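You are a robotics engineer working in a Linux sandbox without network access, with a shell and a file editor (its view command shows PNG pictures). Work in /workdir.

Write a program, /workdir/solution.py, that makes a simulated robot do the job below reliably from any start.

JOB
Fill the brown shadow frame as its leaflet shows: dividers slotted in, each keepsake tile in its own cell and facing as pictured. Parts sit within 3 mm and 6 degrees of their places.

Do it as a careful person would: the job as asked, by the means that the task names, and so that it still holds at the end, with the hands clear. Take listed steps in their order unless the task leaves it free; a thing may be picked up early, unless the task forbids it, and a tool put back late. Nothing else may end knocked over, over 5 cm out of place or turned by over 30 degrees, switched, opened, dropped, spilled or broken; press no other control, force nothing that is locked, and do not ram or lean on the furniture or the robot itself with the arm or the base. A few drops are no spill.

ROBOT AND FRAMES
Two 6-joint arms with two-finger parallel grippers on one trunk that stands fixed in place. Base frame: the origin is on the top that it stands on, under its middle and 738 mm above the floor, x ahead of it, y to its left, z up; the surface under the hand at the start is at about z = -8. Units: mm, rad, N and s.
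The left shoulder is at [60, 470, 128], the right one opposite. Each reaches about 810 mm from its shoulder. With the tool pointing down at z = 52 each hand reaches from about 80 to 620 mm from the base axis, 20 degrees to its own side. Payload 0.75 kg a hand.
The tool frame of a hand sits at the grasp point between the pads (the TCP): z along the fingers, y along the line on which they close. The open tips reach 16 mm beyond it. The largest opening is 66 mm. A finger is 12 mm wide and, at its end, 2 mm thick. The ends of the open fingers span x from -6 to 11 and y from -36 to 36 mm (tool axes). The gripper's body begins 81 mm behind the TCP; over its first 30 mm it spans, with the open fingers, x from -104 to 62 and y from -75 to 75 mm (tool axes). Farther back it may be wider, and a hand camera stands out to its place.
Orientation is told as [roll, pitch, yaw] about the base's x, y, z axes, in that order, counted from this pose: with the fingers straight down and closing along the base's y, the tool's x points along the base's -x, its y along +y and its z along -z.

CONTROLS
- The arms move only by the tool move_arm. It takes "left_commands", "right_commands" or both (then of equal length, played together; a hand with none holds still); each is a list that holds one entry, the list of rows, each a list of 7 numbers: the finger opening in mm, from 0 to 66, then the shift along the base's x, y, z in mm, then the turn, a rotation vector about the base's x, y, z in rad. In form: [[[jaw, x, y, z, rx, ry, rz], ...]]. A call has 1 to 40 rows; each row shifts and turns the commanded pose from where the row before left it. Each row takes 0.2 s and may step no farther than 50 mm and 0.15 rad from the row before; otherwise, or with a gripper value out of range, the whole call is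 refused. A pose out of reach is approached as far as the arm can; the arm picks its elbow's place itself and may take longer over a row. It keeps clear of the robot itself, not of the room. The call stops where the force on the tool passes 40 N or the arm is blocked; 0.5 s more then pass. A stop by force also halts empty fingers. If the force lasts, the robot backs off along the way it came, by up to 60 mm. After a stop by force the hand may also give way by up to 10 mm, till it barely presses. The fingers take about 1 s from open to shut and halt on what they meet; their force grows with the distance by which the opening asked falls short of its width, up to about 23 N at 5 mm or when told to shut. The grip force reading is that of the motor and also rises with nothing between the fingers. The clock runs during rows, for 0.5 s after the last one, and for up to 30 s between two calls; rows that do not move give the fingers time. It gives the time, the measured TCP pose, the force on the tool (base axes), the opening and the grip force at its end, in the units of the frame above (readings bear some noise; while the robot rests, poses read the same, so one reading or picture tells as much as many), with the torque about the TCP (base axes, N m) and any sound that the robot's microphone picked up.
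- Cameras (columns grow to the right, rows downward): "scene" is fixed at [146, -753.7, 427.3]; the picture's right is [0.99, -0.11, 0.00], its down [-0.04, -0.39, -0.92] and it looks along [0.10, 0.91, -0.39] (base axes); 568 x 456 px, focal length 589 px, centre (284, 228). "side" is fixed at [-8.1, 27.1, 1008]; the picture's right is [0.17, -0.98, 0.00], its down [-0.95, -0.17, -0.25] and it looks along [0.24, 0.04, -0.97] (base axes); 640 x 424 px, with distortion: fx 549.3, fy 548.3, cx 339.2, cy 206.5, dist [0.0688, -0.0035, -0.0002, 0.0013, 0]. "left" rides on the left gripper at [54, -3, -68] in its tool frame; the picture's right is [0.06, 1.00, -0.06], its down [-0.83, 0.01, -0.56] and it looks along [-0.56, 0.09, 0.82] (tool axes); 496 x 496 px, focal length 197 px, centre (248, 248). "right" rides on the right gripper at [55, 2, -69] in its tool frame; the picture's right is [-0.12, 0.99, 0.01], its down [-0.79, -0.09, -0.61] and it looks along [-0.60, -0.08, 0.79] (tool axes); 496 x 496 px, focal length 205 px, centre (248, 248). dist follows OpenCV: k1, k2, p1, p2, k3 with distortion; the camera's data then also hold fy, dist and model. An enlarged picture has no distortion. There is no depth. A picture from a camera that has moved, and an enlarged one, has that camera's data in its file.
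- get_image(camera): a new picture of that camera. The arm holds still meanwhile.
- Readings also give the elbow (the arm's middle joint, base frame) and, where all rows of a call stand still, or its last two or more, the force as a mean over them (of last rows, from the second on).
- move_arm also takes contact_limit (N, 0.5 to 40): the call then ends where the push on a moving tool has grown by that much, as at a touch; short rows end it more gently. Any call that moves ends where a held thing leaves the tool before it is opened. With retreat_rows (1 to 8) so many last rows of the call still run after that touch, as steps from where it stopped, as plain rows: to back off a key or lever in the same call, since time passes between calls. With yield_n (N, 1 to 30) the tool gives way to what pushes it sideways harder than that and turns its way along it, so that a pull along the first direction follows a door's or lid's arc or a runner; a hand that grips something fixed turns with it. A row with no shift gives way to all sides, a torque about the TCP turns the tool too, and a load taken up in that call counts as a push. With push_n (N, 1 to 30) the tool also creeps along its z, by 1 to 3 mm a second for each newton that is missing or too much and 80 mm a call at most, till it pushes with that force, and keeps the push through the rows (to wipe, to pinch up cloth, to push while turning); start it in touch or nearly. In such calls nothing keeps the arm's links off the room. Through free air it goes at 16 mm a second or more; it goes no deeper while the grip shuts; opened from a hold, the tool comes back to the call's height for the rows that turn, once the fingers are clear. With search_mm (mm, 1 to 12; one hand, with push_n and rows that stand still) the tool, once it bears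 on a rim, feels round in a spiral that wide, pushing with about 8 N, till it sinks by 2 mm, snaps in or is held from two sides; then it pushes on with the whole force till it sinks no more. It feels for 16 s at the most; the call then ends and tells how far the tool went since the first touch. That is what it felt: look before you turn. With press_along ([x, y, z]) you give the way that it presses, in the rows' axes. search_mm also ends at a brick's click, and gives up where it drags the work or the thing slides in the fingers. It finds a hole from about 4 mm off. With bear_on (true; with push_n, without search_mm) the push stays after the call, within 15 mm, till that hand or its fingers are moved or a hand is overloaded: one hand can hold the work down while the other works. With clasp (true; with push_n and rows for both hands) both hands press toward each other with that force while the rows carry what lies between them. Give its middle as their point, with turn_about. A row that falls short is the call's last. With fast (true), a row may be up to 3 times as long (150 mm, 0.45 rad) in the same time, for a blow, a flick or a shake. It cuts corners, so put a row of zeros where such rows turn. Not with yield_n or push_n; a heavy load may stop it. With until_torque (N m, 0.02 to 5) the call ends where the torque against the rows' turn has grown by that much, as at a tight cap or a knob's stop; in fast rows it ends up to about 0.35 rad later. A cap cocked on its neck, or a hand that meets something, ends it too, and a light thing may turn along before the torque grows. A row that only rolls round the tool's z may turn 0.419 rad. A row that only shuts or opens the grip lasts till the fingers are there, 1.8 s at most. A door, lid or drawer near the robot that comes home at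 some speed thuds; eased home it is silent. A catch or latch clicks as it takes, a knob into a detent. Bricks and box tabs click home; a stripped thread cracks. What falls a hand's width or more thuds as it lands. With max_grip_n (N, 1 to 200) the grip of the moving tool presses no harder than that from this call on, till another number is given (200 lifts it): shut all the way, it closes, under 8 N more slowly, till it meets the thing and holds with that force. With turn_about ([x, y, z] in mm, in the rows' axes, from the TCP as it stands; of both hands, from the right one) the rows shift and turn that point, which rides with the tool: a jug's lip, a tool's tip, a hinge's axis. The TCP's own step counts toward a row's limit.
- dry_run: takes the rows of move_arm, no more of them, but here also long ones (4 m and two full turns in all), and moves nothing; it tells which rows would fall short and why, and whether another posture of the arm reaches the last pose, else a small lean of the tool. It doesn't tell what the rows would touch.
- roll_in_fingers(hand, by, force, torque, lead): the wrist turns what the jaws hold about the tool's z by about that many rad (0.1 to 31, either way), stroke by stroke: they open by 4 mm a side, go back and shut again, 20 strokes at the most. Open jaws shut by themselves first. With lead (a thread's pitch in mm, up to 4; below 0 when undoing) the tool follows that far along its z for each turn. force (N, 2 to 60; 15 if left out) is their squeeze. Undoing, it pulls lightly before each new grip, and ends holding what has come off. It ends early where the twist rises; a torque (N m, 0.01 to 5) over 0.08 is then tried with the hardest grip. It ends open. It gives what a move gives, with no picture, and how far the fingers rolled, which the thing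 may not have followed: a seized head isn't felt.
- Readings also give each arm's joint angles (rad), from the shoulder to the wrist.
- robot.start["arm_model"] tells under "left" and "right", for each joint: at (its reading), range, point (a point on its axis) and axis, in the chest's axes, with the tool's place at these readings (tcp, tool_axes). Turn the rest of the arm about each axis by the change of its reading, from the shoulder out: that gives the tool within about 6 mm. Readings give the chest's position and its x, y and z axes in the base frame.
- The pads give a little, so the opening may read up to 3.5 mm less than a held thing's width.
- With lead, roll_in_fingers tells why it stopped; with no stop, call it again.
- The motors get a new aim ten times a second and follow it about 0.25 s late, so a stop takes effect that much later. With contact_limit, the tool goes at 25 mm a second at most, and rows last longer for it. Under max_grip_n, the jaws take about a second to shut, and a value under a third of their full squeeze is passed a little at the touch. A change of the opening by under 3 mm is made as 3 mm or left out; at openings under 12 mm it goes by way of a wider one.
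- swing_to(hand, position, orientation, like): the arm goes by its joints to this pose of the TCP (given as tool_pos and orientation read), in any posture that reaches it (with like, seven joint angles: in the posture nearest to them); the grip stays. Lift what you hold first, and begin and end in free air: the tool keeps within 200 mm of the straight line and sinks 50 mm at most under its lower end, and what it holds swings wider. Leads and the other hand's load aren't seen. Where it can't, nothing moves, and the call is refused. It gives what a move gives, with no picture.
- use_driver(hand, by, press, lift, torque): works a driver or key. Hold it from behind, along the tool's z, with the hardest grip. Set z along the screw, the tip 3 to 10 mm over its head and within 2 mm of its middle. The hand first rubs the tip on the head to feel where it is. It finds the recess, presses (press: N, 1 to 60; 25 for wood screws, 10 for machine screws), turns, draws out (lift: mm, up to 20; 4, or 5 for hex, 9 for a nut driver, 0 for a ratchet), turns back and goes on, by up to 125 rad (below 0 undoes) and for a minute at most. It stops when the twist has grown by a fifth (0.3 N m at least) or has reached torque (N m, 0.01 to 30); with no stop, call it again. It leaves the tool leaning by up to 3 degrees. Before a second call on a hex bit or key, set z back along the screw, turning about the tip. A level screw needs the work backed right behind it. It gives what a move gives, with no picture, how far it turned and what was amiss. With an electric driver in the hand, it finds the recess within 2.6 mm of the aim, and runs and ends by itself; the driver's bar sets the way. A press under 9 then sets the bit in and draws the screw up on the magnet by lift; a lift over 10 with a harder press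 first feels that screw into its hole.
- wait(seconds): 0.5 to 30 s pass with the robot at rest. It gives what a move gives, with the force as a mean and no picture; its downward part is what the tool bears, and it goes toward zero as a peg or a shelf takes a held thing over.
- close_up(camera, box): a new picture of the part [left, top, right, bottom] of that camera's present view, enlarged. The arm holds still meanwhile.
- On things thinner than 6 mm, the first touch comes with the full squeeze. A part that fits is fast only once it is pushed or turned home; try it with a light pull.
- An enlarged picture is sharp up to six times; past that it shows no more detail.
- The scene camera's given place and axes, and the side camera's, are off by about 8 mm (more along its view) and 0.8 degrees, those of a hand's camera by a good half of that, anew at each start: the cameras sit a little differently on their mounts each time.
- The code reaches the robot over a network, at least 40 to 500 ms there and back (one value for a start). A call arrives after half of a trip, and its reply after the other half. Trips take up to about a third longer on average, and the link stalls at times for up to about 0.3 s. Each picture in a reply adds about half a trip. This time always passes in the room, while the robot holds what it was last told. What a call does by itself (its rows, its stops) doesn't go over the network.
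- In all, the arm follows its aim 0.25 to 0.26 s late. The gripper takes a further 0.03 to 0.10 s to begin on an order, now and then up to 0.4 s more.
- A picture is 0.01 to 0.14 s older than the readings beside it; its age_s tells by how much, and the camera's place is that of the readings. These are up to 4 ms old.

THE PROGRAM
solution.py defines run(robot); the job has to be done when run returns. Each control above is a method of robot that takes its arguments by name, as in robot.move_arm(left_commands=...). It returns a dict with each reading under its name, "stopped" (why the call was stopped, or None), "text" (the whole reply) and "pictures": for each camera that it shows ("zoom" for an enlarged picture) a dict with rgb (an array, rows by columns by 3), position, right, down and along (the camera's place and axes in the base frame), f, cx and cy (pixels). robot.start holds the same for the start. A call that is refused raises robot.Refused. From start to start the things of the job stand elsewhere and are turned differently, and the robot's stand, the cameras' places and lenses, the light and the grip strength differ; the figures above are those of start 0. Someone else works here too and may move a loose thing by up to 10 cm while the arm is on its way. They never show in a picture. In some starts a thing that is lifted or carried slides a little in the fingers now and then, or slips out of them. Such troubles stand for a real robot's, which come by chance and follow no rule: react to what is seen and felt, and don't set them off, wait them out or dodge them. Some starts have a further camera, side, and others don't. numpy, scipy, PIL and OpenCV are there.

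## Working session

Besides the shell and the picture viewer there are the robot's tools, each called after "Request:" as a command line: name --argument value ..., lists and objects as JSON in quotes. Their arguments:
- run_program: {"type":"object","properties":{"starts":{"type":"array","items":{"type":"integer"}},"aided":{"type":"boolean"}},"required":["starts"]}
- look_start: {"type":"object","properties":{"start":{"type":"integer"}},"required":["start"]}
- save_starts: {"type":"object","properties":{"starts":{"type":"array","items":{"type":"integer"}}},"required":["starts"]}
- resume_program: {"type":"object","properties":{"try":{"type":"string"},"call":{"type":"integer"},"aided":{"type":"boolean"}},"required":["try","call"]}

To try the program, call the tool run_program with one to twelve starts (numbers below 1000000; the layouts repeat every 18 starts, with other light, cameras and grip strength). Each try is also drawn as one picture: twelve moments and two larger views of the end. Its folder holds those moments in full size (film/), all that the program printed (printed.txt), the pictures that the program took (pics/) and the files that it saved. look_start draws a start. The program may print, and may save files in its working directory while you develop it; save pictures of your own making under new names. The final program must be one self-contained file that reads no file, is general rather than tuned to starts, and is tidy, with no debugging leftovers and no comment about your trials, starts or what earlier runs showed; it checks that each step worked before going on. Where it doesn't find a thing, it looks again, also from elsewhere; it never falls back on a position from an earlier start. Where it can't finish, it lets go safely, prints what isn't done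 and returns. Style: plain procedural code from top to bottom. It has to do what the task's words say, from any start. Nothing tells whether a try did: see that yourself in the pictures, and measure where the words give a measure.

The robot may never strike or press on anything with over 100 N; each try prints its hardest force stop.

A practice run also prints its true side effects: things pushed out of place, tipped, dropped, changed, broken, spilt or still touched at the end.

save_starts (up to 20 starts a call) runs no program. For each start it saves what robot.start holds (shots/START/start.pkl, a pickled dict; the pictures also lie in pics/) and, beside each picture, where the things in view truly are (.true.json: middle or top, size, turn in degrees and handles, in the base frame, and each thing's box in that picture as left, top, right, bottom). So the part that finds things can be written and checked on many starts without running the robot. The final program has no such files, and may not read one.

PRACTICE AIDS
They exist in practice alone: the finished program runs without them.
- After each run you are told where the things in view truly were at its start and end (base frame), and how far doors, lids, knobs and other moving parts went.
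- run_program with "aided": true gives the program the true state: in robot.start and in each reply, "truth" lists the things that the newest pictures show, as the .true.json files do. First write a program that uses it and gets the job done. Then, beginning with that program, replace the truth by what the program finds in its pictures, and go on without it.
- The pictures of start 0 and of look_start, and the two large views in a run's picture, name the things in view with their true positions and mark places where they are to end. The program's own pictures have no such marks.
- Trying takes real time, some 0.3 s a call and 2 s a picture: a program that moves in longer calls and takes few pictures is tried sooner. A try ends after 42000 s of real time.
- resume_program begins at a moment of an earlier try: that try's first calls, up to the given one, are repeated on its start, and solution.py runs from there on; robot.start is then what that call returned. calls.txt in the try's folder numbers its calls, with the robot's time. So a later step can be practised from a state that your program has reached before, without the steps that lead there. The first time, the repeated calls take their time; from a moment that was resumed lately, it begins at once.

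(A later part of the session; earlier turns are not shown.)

```bash
cd /workdir && wc -l src/*.py && cat src/80_inserting.py src/90_main.py
```

```text
    79 src/10_geometry.py
   216 src/20_arm.py
   138 src/30_shapes.py
   257 src/40_vision.py
    83 src/45_scanning.py
    84 src/50_calib.py
    82 src/60_moves.py
   244 src/65_finding.py
   186 src/70_grips.py
   214 src/75_handling.py
   168 src/80_inserting.py
   143 src/90_main.py
  1894 total
# ---------------------------------------------------------------- inserting

DITHER = [(0, 0), (0, 0), (0, 0), (0.6, 0), (-0.6, 0), (0, 0.6), (0, -0.6), (0, 0), (1.1, 0.5), (-1.1, -0.5), (0.5, -1.1),
          (-0.5, 1.1), (0, 0)]


def feet(part):
    half = (HALF_LENGTH[part["kind"]], 1.5) if part["kind"] in HALF_LENGTH else (26.2, 20.2)
    return grid((-half[0], half[0]), (-half[1], half[1]), (0,)) * part["scale"]


def over_seat(world, move, height, aside=(0, 0)):
    """The tool pose that holds the part at a height over its seat."""
    return world["frame"]["pose"] @ move["seat"] @ shift(*aside, height) @ inv(move["held"])


def foot_offsets(world, part, seat):
    return apply(inv(world["frame"]["pose"] @ seat) @ part["pose"], feet(part)) - feet(part)


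def height_over_seat(world, move):
    return foot_offsets(world, held_part(move), move["seat"])[:, 2].max()


def watch(world, move):
    """Bring the free hand to where it sees the whole divider over its seat from the side."""
    helper, place = move["arm"]["other"], world["frame"]["pose"] @ move["seat"] @ shift(0, 0, 30)
    target, ends, options = place[:3, 3], apply(place, feet(move["part"])), []
    hand = apply(over_seat(world, move, 18), HAND[:, :3])
    for bearing, far, high in grid(helper["side"] * QUARTER + np.linspace(-1.3, 1.3, 13), (230, 290, 350), (150, 210)):
        eye = target + (far * np.cos(bearing), far * np.sin(bearing), high)
        hidden = (norm(np.cross(hand[:, None] - eye, unit(ends - eye)), axis=2) < HAND[:, 3:] + 10).any()
        goal = facing(helper, eye, target, bearing + np.pi)
        if clearance(world, goal) > 20 and (apply(goal, HAND[:, :3])[:, 2] - HAND[:, 3]).min() > world["table"] + 80:
            options.append((2 * np.cos(bearing - yaw_of(place)) ** 4 + far / 300 + 2 * hidden, goal))
    goals = [goal for _, goal in sorted(options, key=lambda option: option[0]) if joints_for(helper, goal) is not None]
    return any(travel(world, helper, goal) for goal in goals if arm_room(world, helper, joints_for(helper, goal)) > 12)


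def register(world, views):
    """Measure the frame in the first view, and correct the other cameras to agree. Gives the views that show it."""
    frame, good = world["frame"], []
    for view in views:
        start = dict(frame, pose=levelled(world, frame["pose"]))
        doubt, reach = ((3, 3, 3, 0.01, 0.01, 0.03), 12) if good else ((3, 3, 1.5, 0.005, 0.005, 0.03), 7)
        seen = locate([view], start, others_of(world, frame), doubt, reach, 0.04)
        log("    frame", view["n"], round(seen["score"], 2), seen["count"], d6(seen["pose"], frame["pose"]))  # DEV
        if seen["score"] < (0.55 if good else 0.45) or seen["count"] < 50:
            break
        if good:
            view["pose"] = frame["pose"] @ inv(seen["pose"]) @ view["pose"]
        else:
            frame["pose"] = seen["pose"]
        good.append(view)
    return good


def look_down(move):
    held_part(move)
    return look(move["arm"], apply(tool_pose(move["arm"]), grid((-15, 85), (-55, 55), (25,))))


def sight(world, move, watched, margin):
    """Measure the frame and the held part against each other. Tells whether the frame was seen."""
    arm, part = move["arm"], move["part"]
    views = [look_down(move)]
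    if watched:
        views.append(look(arm["other"], np.vstack([corners(world["frame"]), corners(part)]), 6))
    views = register(world, views)
    if views:
        measure_hold(world, move, views, margin)
    log("  sight", d6(part["pose"], world["frame"]["pose"] @ move["seat"]), "held", d6(move["held"] @ np.eye(4), inv(move["grip"])))  # DEV
    return bool(views)


def sink(world, move, aside):
    """Take a part that has entered its seat down to the floor, rocking it where it sticks."""
    stalls = 0
    for _ in range(12):
        height = height_over_seat(world, move)
        if height < 1.2 or stalls > (4 if height > 3.5 else 1):
            break
        if not lower(move["arm"], over_seat(world, move, max(height - 8 - stalls, -3), aside), 0.003 * stalls):
            return False
        stalls = stalls + 1 if height_over_seat(world, move) > height - 2 else 0
        log("  sink", stalls, d6(move["part"]["pose"], world["frame"]["pose"] @ move["seat"]), move["arm"]["force"])  # DEV
    return height_over_seat(world, move) < 6


def peck(world, move, watched):
    """Lower the part into its seat. Where it lands on an edge, lift it and try again a little aside, away from that edge."""
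    arm, part, rim, drift = move["arm"], move["part"], (RIM - FLOOR) * world["scale"], np.zeros(2)
    for dither in DITHER:
        aside = drift + dither
        settle(arm, over_seat(world, move, rim + 3, aside), apply(move["held"], feet(part)), (0.55, 1.2), 9)
        log("  peck", aside, STEPS[-1][1], d6(held_part(move)["pose"], world["frame"]["pose"] @ move["seat"]))  # DEV
        if STEPS[-1][1] > 5: [log("      settle", s[1], 1e3 * s[2], s[4]) for s in STEPS[-STEPS[-1][1] - 1:]]  # DEV
        lower(arm, over_seat(world, move, rim - 6, aside))
        if not (holds(move) and sight(world, move, watched, 0.08)):
            break
        if height_over_seat(world, move) < rim - 3 and sink(world, move, aside):
            return True
        tipped = (inv(world["frame"]["pose"] @ move["seat"]) @ part["pose"])[:2, 2]
        drift += 0.7 * unit(tipped) * (norm(tipped) > 0.03 and part["kind"] in BASE_COLOURS)
        if norm(difference(move["held"], inv(move["grip"]))[3:]) > 0.4:
            break
    return False


def insert(world, move):
    """Carry the held part to the frame, which may have been moved, and put it into its seat. Tells whether it went in."""
    arm, part, rim = move["arm"], move["part"], (RIM - FLOOR) * world["scale"]
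    for _ in range(3):
        if not (park(world, arm["other"]) and travel(world, arm, over_seat(world, move, rim + HOVER)) and holds(move)):
            return False
        if register(world, [look_down(move)]):
            watched = part["kind"] in HALF_LENGTH and watch(world, move)
            glide(arm, over_seat(world, move, rim + 12), 12)
            settle(arm, over_seat(world, move, rim + 6), apply(move["held"], feet(part)), (2, 2), 3)
            if sight(world, move, watched, 0 if watched else 0.08):
                return peck(world, move, watched)
        if not relocate(world, world["frame"], [arm["other"]]):
            return False
    return False


def look_into_frame(world):
    """Two views of the frame from different sides, both in agreement with its pose."""
    frame = world["frame"]
    for _ in range(2):
        across = max((frame["pose"][:3, :3] @ (65, y, 0) for y in (-65, 65)), key=lambda way: abs(way[1]))
        views = [visit(world, corners(frame), side * across + (-20, 0, 280), 10) for side in (-1, 1)]
        views = register(world, [view for view in views if view])
        if views or not relocate(world, frame):
            break
    return views


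def is_seated(world, views, part, seat):
    """Measure a part that lies in the frame, and tell by its top edges whether it sits in its seat."""
    place = world["frame"]["pose"] @ seat
    starts = [place @ shift(0, 0, height) for height in (0, 5, 11)] + [part["pose"]]
    fits = [fit(views, dict(part, pose=start), others_of(world, part), (2, 2, 4, 0.015, 0.04, 0.03), 5) for start in starts]
    found = max(fits, key=lambda fitted: fitted["score"] + 0.08 * (fitted is fits[0]))
    part["pose"], part["sure"] = found["pose"], found["score"] > 0.53
    height, limit = (DIVIDER_HEIGHT, 3) if part["kind"] in HALF_LENGTH else (BASE_HEIGHT, 4.5)
    top = feet(part) + (0, 0, height)
    offsets = apply(inv(place) @ part["pose"], top) - top
    log("seated?", part["kind"], views and views[0]["n"], np.array([f["score"] for f in fits]), d6(found["pose"], place))  # DEV
    return part["sure"] and np.abs(offsets.mean(0)).max() < limit and np.abs(offsets).max() < 1.5 * limit


def build_in(world, part, seat):
    """From now on the part belongs to the frame's model: it hides and colours, but its edges aren't fitted."""
    frame = world["frame"]
    within = inv(placement(frame)) @ placement(part)
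    pieces = [dict(piece, frame=within @ piece["frame"], edges=np.zeros((0, 6))) for piece in part["shape"]]
    frame["shape"] = frame["shape"] + pieces
    world["loose"] = [thing for thing in world["loose"] if thing is not part]
    world["built"].append((part, seat))


def still_seated(world):
    """The kinds of those parts that a last look shows in their seats."""
    views, frame = look_into_frame(world), dict(world["frame"], shape=SHAPES["frame"])
    built = [(dict(part, pose=frame["pose"] @ seat), seat) for part, seat in world["built"]]
    apart = dict(world, frame=frame, loose=world["loose"] + [part for part, _ in built])
    return [part["kind"] for part, seat in built if is_seated(apart, views, part, seat)]
# ---------------------------------------------------------------- the job

# Of several parts of a kind, the one whose state comes first here is taken first.
STATES = ["astray", "free", "slotted", "jammed", "flat"]


def make_world(robot):
    left, right = make_arm(robot, "left"), make_arm(robot, "right")
    left["other"], right["other"] = right, left
    return dict(arms=dict(left=left, right=right), holding={}, gap=35, table=-5.0, scale=1.0, frame=None, stand=None,
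                leaflet=None, plan=None, loose=[], built=[], stuck=[], tried=[], surveys=0)


def get_bearings(world):
    """Find the frame, read the leaflet, and see where the stand and the tiles are. Tells whether all that worked."""
    for _ in range(4):
        views = survey(world) if world["frame"] else find_frame(world)
        if not views:
            continue
        if not world["plan"]:
            world["leaflet"] = find_leaflet(world, views)
            world["plan"] = world["leaflet"] and read_leaflet(world)
        world["stand"] = world["plan"] and find_stand(world, views)
        if world["stand"]:
            world["loose"] = [tile for kind in BASE_COLOURS for tile in spot_tile(world, views, kind)[:1]]
            return True
    return False


def steps_of(world):
    """What goes where, in the leaflet's order. A part that is the same both ways round has two seats."""
    steps = [("long", shift(0, side * GROOVE_Y, FLOOR)) for side in (-1, 1)]
    steps += [("short", shift(side * GROOVE_X, 0, FLOOR) @ spin(0, 0, QUARTER)) for side in (-1, 1)]
    steps += [(kind, reading["seat"]) for kind, reading in world["plan"].items()]
    steps = [(kind, pose(seat[:3, :3], seat[:3, 3] * world["scale"])) for kind, seat in steps]
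    return [(kind, [seat, seat @ HALF_TURN] if kind in ("long", "short", "spool") else [seat]) for kind, seat in steps]


def name_of(kind):
    return kind + (" divider" if kind in HALF_LENGTH else " tile")


def empty_hands(world):
    """Put what the hands still hold on the bare table. A divider that may be upside down is leant over, to lie flat."""
    for move in list(world["holding"].values()):
        if has_snapped(move):
            move.update(shut=move["arm"]["opening"], posture=spin(0.5 * (move["posture"][2, 2] < 0.1), 0, 0) @ move["posture"])
        if not holds(move):
            print("The", name_of(move["part"]["kind"]), "has slipped out of the fingers.")
        park(world, move["arm"]["other"])
        set_down(world, move, [place @ move["posture"] for place in free_places(world, move["part"])])


def plan_passing(world, part, places):
    """The grips of both hands for passing a flat divider to the one that then reaches one of these places, or None."""
    options = [option for arm in world["arms"].values() for option in grip_options(world, part, [arm])[:3]]
    plans = ((giving, plan_taking(world, giving, places)) for giving in sorted(options, key=lambda option: option["cost"]))
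    return next((plan for plan in plans if plan[1]), None)


def stand_up(world, part, places):
    """Pass a flat divider to the other hand; one that is hemmed in or leans is only lifted. Gives a move to its seat, or None."""
    level = abs(part["pose"][2, 2]) < 0.15 and not on_stand(world, part)
    direct = level and plan_passing(world, part, places)
    passing = level and (direct or plan_passing(world, part, free_places(world, part)[:8]))
    if passing:
        return passing[1] if pick(world, passing[0]) and hand_over(world, *passing) and direct else None
    part["sure"] = False
    for option in sorted(grip_options(world, part), key=lambda option: option["cost"] + abs(option["grip"][0, 3]) / 12)[:1]:
        pick(world, option)
    return None


def clear_stand(world):
    """Move a divider that stands free on the stand, where a jolt would tip it, to the table. Tells whether there was one."""
    for part in world["loose"]:
        places = [world["frame"]["pose"] @ seat for kind, seats in steps_of(world) if kind == part["kind"] for seat in seats]
        if on_stand(world, part) and state_of(world, part) == "free" and relay(world, grip_options(world, part), places, 6):
            return True
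    return False


def fetch(world, kind, seats):
    """Get a part of this kind into a hand that can reach its seat. Gives that move, or None if it takes another go."""
    parts = find_dividers(world, kind) if kind in HALF_LENGTH else find_tile(world, kind)
    places = [world["frame"]["pose"] @ seat for seat in seats]
    dump(world, (kind, seats, parts))  # DEV
    state = min((state_of(world, part) for part in parts), key=STATES.index, default=None)
    parts = [part for part in parts if state_of(world, part) == state]
    if not parts or (state in ("slotted", "jammed") and clear_stand(world)):
        return None
    strokes = [stroke for part in parts if state == "jammed" for stroke in plan_strokes(world, part)]
    if strokes:
        loosen(world, min(strokes, key=lambda stroke: stroke["cost"]))
        return None
    if is_flat(parts[0]):
        return stand_up(world, parts[0], places)
    options = [option for part in parts if not is_flat(part) for option in grip_options(world, part)]
    move = best_move(world, options, places)
    cost = move["cost"] if move else np.inf
    awkward = options and cost > (min(option["cost"] for option in options) + 6 if kind in HALF_LENGTH else 2)
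    if awkward and relay(world, options, places, min(4, cost - 1.5)):
        return None
    return move if move and pick(world, move) else None


def put_in(world, kind, seats):
    """Bring a part of this kind to its seat, trying again in other ways till it is seen to sit there."""
    world["tried"] = []
    for _ in range(16):
        move = fetch(world, kind, seats)
        if move:
            move["seat"] = inv(world["frame"]["pose"]) @ move["place"]
            if insert(world, move):
                let_go(world, move)
        empty_hands(world)
        for part in [part for part in world["loose"] if part["kind"] == kind and lies_over(middle_of(part), world["frame"], 0)]:
            seat = min(seats, key=lambda seat: norm(difference(world["frame"]["pose"] @ seat, part["pose"])[3:]))
            if is_seated(world, look_into_frame(world), part, seat):
                build_in(world, part, seat)
                return True
    return False


def run(robot):
    world = make_world(robot)
    undone = ["long", "long", "short", "short"] + list(BASE_COLOURS)
    try:
        if get_bearings(world):
            for kind, seats in steps_of(world):
                if not put_in(world, kind, seats):
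                    break
            for kind in still_seated(world):
                undone.remove(kind)
        else:
            print("The frame, its leaflet or the dividers' stand could not be made out.")
    except (robot.Refused, ValueError, cv2.error) as trouble:
        print("The work was broken off:", trouble)
    empty_hands(world)
    for arm in 2 * list(world["arms"].values()):
        park(world, arm)
    print("Not in the frame: " + ", ".join(map(name_of, undone)) + "." if undone else "The frame is filled as its leaflet shows.")
    summary()  # DEV
```

```bash
cd /workdir && cat src/60_moves.py src/65_finding.py
```

```text
# ---------------------------------------------------------------- moving clear of things

STANDS = np.array([(0, 0, 10, 55), (0, 0, 60, 42)] + [(-10 - 0.42 * h, 0, 100 + h, 24 + 0.2 * h) for h in range(0, 420, 30)]
                  + [(60, y, z, r) for y in (-470, 470) for z, r in ((30, 100), (120, 83))])


def clearance(world, tool):
    """How far the hand, as a set of balls, stays from the robot's own stands and from the leaflet."""
    points = apply(tool, HAND[:, :3])
    gaps = (norm(points[:, None] - STANDS[:, :3], axis=2) - STANDS[:, 3]).min(1)
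    if world.get("leaflet"):
        local = apply(inv(world["leaflet"]["pose"] @ SHEET), points)
        outside = np.c_[np.abs(local[:, :2]) - SHEET_HALF - 12, local[:, 2]]
        gaps = np.minimum(gaps, norm(np.maximum(outside, 0), axis=1))
    return (gaps - HAND[:, 3]).min()


def raised(arm, tool, height):
    """The pose at that height or above, moved out from the shoulder or in toward it as far as the arm needs."""
    outward = unit((tool[:3, 3] - arm["points"][1]) * (1, 1, 0))
    for out in (0, 20, -20, 40, -40, 60, 90, 120):
        goal = shift(*(out * outward + (0, 0, max(0, height - tool[2, 3])))) @ tool
        if joints_for(arm, goal) is not None:
            return goal
    return tool


def gap_between(some, others):
    return (norm(some[:, None, :3] - others[:, :3], axis=2) - some[:, 3:] - others[:, 3]).min()


def arm_room(world, arm, q):
    """What is left of the margins round an arm: to the stands, the leaflet, the wall and the other arm."""
    gap = gap_between(balls(arm, q), balls(arm["other"], arm["other"]["q"]))
    return min(clearance(world, forward(arm, q + arm["offset"])[0]), elbow_room(arm, q) + 12, gap - world["gap"])


def route_room(world, arm, route):
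    joints = [arm["q"]] + [joints_for(arm, goal) for goal in route]
    if any(q is None for q in joints):
        return -np.inf
    return min(arm_room(world, arm, q) for a, b in zip(joints, joints[1:]) for q in line_of_joints(arm, a, b, 25))


def travel(world, arm, goal):
    """Rise above the things on the table, go across, by a detour if need be, and come down to the goal."""
    now, height = tool_pose(arm), world["table"] + 105
    up = [raised(arm, now, height)] if now[2, 3] < height - 10 else []
    down = [raised(arm, goal, height)] if goal[2, 3] < height - 10 else []
    detours = [[pointing_down(x, y * arm["side"], z, 0)] for x, y, z in ((210, 170, height), (230, 200, 250))]
    for detour in [[]] + detours:
        route = up + detour + down + [goal]
        if route_room(world, arm, route) > min(3, arm_room(world, arm, arm["q"]) - 3):
            return all(glide(arm, stop) for stop in route)
    log("no route", arm["name"], now[:3, 3], goal[:3, 3])  # DEV
    return False


def clear_view(world, arm):
    """Have empty fingers open wide on the next move, out of the camera's way."""
    if arm["name"] not in world["holding"]:
        arm["jaw"] = OPEN


def park(world, arm):
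    goal = pointing_down(300, 370 * arm["side"], 275, 0)
    clear_view(world, arm)
    return norm(difference(goal, tool_pose(arm))[:3]) < 30 or travel(world, arm, goal)


def visit(world, points, offset, margin=12, arms=None, alone=True):
    """Bring a camera as near as may be to an offset from these points, and take their picture. None if no hand can."""
    target, steps = points.mean(0), (0, -40, 40, -85, 85, -135, 135, -200, 200)
    options = [(arm, target + offset + step) for arm in arms or world["arms"].values() for step in grid(steps, steps, (0, 70))]
    options.sort(key=lambda option: norm(option[1] - target - offset) + 0.2 * norm(option[1] - option[0]["command"][:3, 3]))
    goals = ((arm, facing(arm, eye, target, 0, np.ptp(points[:, 0]) / 2)) for arm, eye in options if eye[1] * arm["side"] > -70)
    goals = ((arm, goal) for arm, goal in goals if clearance(world, goal) > 15 and joints_for(arm, goal) is not None)
    for arm, goal in itertools.islice(goals, 20):
        clear_view(world, arm)
        if (not alone or park(world, arm["other"])) and travel(world, arm, goal):
            return look(arm, points, margin)
    return None
# ---------------------------------------------------------------- finding the things

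ON_TABLE = (4, 4, 1.5, 0.006, 0.006, 0.06)
CELL = np.array([57.1, 45.1])
TABLE_PLACES = grid(np.linspace(50, 490, 4), np.linspace(-370, 370, 6))
TWELVE_TURNS = np.arange(12) * np.pi / 12
SURVEY = [(270, 190, 420, 200), (200, 190, 260, 270), (140, 190, 90, 200), (190, 150, 230, 0)]
USUAL_POSTURES = [(STAND_HEIGHT, False), (0, False), (0, True)]
ALL_POSTURES = USUAL_POSTURES + [(STAND_HEIGHT, True), (16, True), (RIM, True)]


def others_of(world, thing):
    return [other for other in [world["frame"], world["stand"]] + world["loose"] if other and other is not thing]


def lies_over(point, thing, margin):
    """Whether a point lies over the frame or the stand, or within a margin round it."""
    half = corners(dict(thing, pose=np.eye(4))).max(0)
    return bool(np.all(np.abs(apply(inv(thing["pose"]), point))[:2] < half[:2] + margin))


def square_round(point, half):
    return point + half * grid((-1, 1), (-1, 1), (0,))


def survey(world):
    """Pictures of the whole table from both hands, from other places each time."""
    views, change = [], world["surveys"] % 3
    world["surveys"] += 1
    for arm, (x, y, target_x, target_y) in itertools.product(world["arms"].values(), SURVEY):
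        eye = np.array([x + 8 * change, (y - 45 * change) * arm["side"], 370 - 15 * change])
        goal = facing(arm, eye, (target_x, target_y * arm["side"], 0), 0, 130 * (target_x < x))
        if park(world, arm["other"]) and travel(world, arm, goal):
            views.append(look(arm))
    return views


def find_frame(world):
    """Find the frame and calibrate the arms on it. Gives the survey's views as calibrated, or None."""
    views = survey(world)
    for guess in spot(views, make_thing("frame", shift(0, 0, world["table"]), 1.0), TABLE_PLACES, TWELVE_TURNS, 7):
        view = visit(world, square_round(guess["pose"][:3, 3], 150), (-30, 0, 340))
        found = view and locate([view], guess, [], np.repeat((20, 0.08), 3), 60, 0.25)
        log("frame", guess["likeness"], found and found["score"])  # DEV
        if found and found["score"] > 0.7 and found["count"] > 300:
            world["frame"] = calibrate(world, dict(guess, pose=levelled(world, found["pose"])))
            break
    if not world["frame"]:
        return None
    world["table"], world["scale"] = world["frame"]["pose"][2, 3], world["frame"]["scale"]
    for view in views:
        arm = world["arms"][view["arm"]]
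        view["pose"] = forward(arm, view["q"] + arm["offset"])[0] @ arm["mount"]
    return views


def levelled(world, where):
    return shift(*where[:2, 3], world["table"]) @ spin(0, 0, yaw_of(where))


def relocate(world, thing, arms=None):
    """Measure the frame or the stand anew; it may have been pushed aside."""
    for offset in ((-20, 0, 330), (-70, 70, 330), (-70, -70, 330)):
        view = visit(world, square_round(thing["pose"][:3, 3], 190), offset, arms=arms)
        guess = dict(thing, pose=levelled(world, thing["pose"]))
        for guess in distinct(scan(view, guess, [], 120, np.linspace(-0.9, 0.9, 15), 5), 3) if view else []:
            found = locate([view], guess, [], ON_TABLE, 10, 0.1)
            log("relocate", thing["kind"], view["n"], guess["likeness"], found["score"], d6(found["pose"], thing["pose"]))  # DEV
            if found["score"] > 0.5 and found["count"] > 150:
                thing["pose"] = found["pose"]
                return True
    return False


def find_stand(world, views):
    stand = make_thing("stand", shift(0, 0, world["table"]), world["scale"])
    return next((guess for guess in spot(views, stand, TABLE_PLACES, TWELVE_TURNS, 7) if relocate(world, guess)), None)


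def find_leaflet(world, views):
    foot = make_thing("leaflet foot", shift(0, 0, world["table"]), 1.0)
    guesses = spot(views, foot, grid((330, 470), np.linspace(-220, 370, 5)), np.linspace(-2.3, -0.8, 16), 7)
    doubt = (15, 15, 2, 0.01, 0.01, 0.1)
    fits = [locate(views, make_thing("leaflet", guess["pose"], 1.0), [], doubt, 45, 0.1) for guess in guesses]
    log("leaflet", [round(found["score"], 2) for found in fits])  # DEV
    return max((found for found in fits if found["score"] > 0.25), key=lambda found: found["score"], default=None)


def tile_top(kind):
    """A grid of points on a tile as seen from straight above, and their colours."""
    eye = np.array([0, 0, 1e5])
    ways = unit(grid(np.arange(-24, 24.1, 0.5), np.arange(-18, 18.1, 0.5), (0,)) - eye)
    depth, colour = cast([make_thing(kind, np.eye(4), 1.0)], eye, ways)
    return (eye + ways * depth[:, None]).reshape(97, 73, 3), colour.reshape(97, 73, 3)


def same_way(first, second, points):
    """Above 0 where the keepsake faces the same way in two pictures of a tile's top, below 0 where it is turned round."""
    keepsake = np.maximum(points, points[::-1, ::-1])[..., 2] > BASE_HEIGHT + 1
    inner = cv2.erode(keepsake.astype(np.uint8), np.ones((7, 7))) > 0
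    a, b = (cv2.GaussianBlur(tones(picture) - tones(picture[::-1, ::-1]), (0, 0), 2) for picture in (first, second))
    return float(unit(a[inner].ravel()) @ unit(b[inner].ravel()))


def read_plan(view, plan):
    """Each tile's place in the frame and its picture, in the leaflet's order: row by row from the top."""
    def drawn(points):
        return sample(view["image"], pixels(view, apply(placement(plan), points * (1, 1, 0))))

    paper = np.median(drawn(grid(range(-80, 81, 8), (-82, 82), (0,))[None])[0], axis=0)
    seats = [shift(*(CELL * (i, j)), FLOOR) for j in (1, 0, -1) for i in (1, 0, -1)]
    costs, readings = np.zeros((len(seats), len(BASE_COLOURS))), {}
    for (row, seat), (column, kind) in itertools.product(enumerate(seats), enumerate(BASE_COLOURS)):
        points, colours = tile_top(kind)
        seat = seat @ HALF_TURN if same_way(drawn(apply(seat, points)), colours, points) < -0.1 else seat
        picture = drawn(apply(seat, points)) * PAPER / paper
        costs[row, column] = norm(tones(picture) - tones(colours), axis=2).mean()
        readings[row, column] = kind, dict(seat=seat, picture=picture)
    chosen = linear_sum_assignment(costs)
    log("plan", costs[chosen], *[f"{readings[k][0]}{k[0]}/{yaw_of(readings[k][1]['seat']):.0f}" for k in zip(*chosen)])  # DEV
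    return dict(readings[key] for key in zip(*chosen)) if costs[chosen].max() < 0.45 else None


def read_leaflet(world):
    """Look closely at the leaflet's picture from above and read it. None if it can't be made out."""
    leaflet = world["leaflet"]["pose"]
    plan = make_thing("plan", leaflet @ PLAN, PLAN_SCALE)
    paper = [backdrop(plan["pose"] @ shift(0, 0, -80), PAPER)]
    for offset in ((0, -200, 220), (70, -220, 170)):
        view = visit(world, corners(plan), leaflet[:3, :3] @ offset, 22)
        found = view and locate([view], plan, paper, (15, 15, 15, 0.1, 0.1, 0.1), 25, 0.06, plan["pose"])
        reading = found and found["score"] > 0.65 and read_plan(view, found)
        if reading:
            return reading
    return None


def spot_tile(world, views, kind):
    return spot(views, make_thing(kind, shift(0, 0, world["table"]), world["scale"]), TABLE_PLACES, TWELVE_TURNS, 2.5)


def fit_tile(world, view, guess):
    """The tile near a guess in a close view: on the table, or level or askew on the frame or the stand."""
    fixed, place = [world["frame"], world["stand"]], guess["pose"][:3, 3]
    fits, rests = [], (0, 12, RIM) if any(lies_over(place, thing, 25) for thing in fixed) else (0,)
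    for rest in rests:
        tile = dict(guess, pose=shift(*place[:2], world["table"] + rest))
        leans = [(0, 0), (0.4, 0), (-0.4, 0), (0, 0.35), (0, -0.35)] if rest == 12 else [(0, 0)]
        for tile, lean in itertools.product(distinct(scan(view, tile, [], 35, np.arange(36) * np.pi / 18, 1.5), 1), leans):
            tile = dict(tile, pose=tile["pose"] @ shift(0, 0, 18) @ spin(*lean, 0) @ shift(0, 0, -18))
            fits.append(locate([view], tile, [], (8, 8, 10, 0.2, 0.2, 0.1) if rest else ON_TABLE, 5, 0.15))
        if fits and fits[0]["score"] > 0.7:
            break
    return max(fits, key=lambda found: found["score"], default=None)


def likeliest_kind(view, tile):
    found = [scan(view, make_thing(kind, tile["pose"], tile["scale"]), [], 5, (0, np.pi), 1.5) for kind in BASE_COLOURS]
    return max(sum(found, []), key=lambda thing: thing["likeness"], default=tile)["kind"]


def inspect_tile(world, guess):
    """The tile as measured from close by, facing as the leaflet's picture of it does. None if no side shows it there."""
    points, drawn = tile_top(guess["kind"])[0], world["plan"][guess["kind"]]["picture"]
    best, surest = None, -1
    for offset in ((-50, 0, 255), (-40, 110, 240), (-40, -110, 240)):
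        view = visit(world, square_round(middle_of(guess), 42), offset)
        tile = view and fit_tile(world, view, guess)
        log("tile", guess["kind"], view and view["n"], tile and (round(tile["score"], 2), tile["count"], d6(tile["pose"])))  # DEV
        if not tile or tile["score"] < 0.5 or tile["count"] < 80 or likeliest_kind(view, tile) != guess["kind"]:
            continue
        ways = [tile, locate([view], dict(tile, pose=tile["pose"] @ HALF_TURN), [], ON_TABLE, 3, 0.05)]
        tops = [sample(view["image"], pixels(view, apply(placement(way), points))) for way in ways]
        merits = [3 * way["score"] + same_way(top, drawn, points) for way, top in zip(ways, tops)]
        log("  facing", np.array(merits))  # DEV
        if np.ptp(merits) > surest:
            guess = best = ways[int(np.argmax(merits))]
            surest = np.ptp(merits)
        if surest > 0.7 or guess["kind"] == "spool":
            break
    return best


def find_tile(world, kind):
    """Look for a tile where it was last seen, then all over the table."""
    guesses = [thing for thing in world["loose"] if thing["kind"] == kind]
    world["loose"] = [thing for thing in world["loose"] if thing["kind"] != kind]
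    for again in range(3):
        for guess in spot_tile(world, survey(world), kind) if again else guesses:
            tile = inspect_tile(world, make_thing(kind, guess["pose"], world["scale"]))
            if tile:
                world["loose"].append(tile)
                return [tile]
    return []


def dividers_in(world, views, place, postures):
    """The loose dividers that two views show round a place. A posture is a height to rest on, and whether flat or not."""
    scale, frame, stand, found = world["scale"], world["frame"], world["stand"], []
    seen = [divider for rest, flat in postures
            for divider in distinct(stripes(views, np.r_[place[:2], world["table"] + rest * scale], flat, scale), 6)]
    for divider in sorted(seen, key=lambda divider: -divider["likeness"]):
        starts = [divider["pose"]] + [divider["pose"] @ shift(0, 0, DIVIDER_HEIGHT * scale) @ spin(np.pi, 0, 0)] * is_flat(divider)
        middle, lifted = middle_of(divider), divider["pose"][2, 3] > world["table"] + 4
        if is_flat(divider):
            borne = lifted == any(lies_over(middle, thing, 40 * lifted) for thing in (stand, frame))
        else:
            borne = lifted == lies_over(middle, stand, 1) and not lies_over(middle, frame, 3)
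        if not borne or any(same_place(divider, other) for other in found):
            continue
        axes = shift(*middle_of(divider)) @ spin(0, 0, yaw_of(divider["pose"]))
        doubt = (4, 4, 3, 0.04, 0.04 if is_flat(divider) else 0.01, 0.05)
        if is_flat(divider) and lifted:
            starts = [axes @ spin(roll, 0, 0) @ inv(axes) @ start for start in starts for roll in (0, -0.35, 0.35)]
            doubt = (4, 4, 5, 0.15, 0.08, 0.05)
        fits = [locate(views, dict(divider, pose=start), [stand, frame] + found, doubt, (8, 2), 0.01, axes) for start in starts]
        best = max(fits, key=evidence)
        log("  divider", best["kind"], is_flat(best), round(best["likeness"]), round(best["score"], 2), best["count"], middle_of(best))  # DEV
        if best["score"] > (0.72 if is_flat(best) else 0.55) and best["count"] > 150:
            found.append(best)
    return found


def known_dividers(world, kind):
    return [thing for thing in world["loose"] if thing["kind"] == kind and thing["sure"]]


def find_dividers(world, kind):
    """The loose dividers of a kind. It looks where any was let go or lost; while none is known, at the stand and elsewhere."""
    lost = [middle_of(thing)[:2] for thing in world["loose"] if thing["kind"] in HALF_LENGTH and not thing["sure"]]
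    if lost:
        relocate(world, world["stand"])
    places = lost + [world["stand"]["pose"][:2, 3], world["frame"]["pose"][:2, 3]] + list(grid((200, 50, 350), (340, 170, 0, -200)))
    for number, place in enumerate(places):
        if number >= len(lost) and known_dividers(world, kind):
            break
        area = square_round(np.r_[place, world["table"] + 15], 135)
        views = [visit(world, area, offset, 0) for offset in ((-70, -25, 300), (70, 25, 300))]
        if all(views):
            found = dividers_in(world, views, place, ALL_POSTURES if lost or number else USUAL_POSTURES)
            elsewhere = [thing for thing in world["loose"] if thing["kind"] in BASE_COLOURS or (
                norm(middle_of(thing)[:2] - place) > 90 and not any(same_place(thing, other) for other in found))]
            world["loose"] = elsewhere + [dict(divider, sure=True) for divider in found]
    return known_dividers(world, kind)
```

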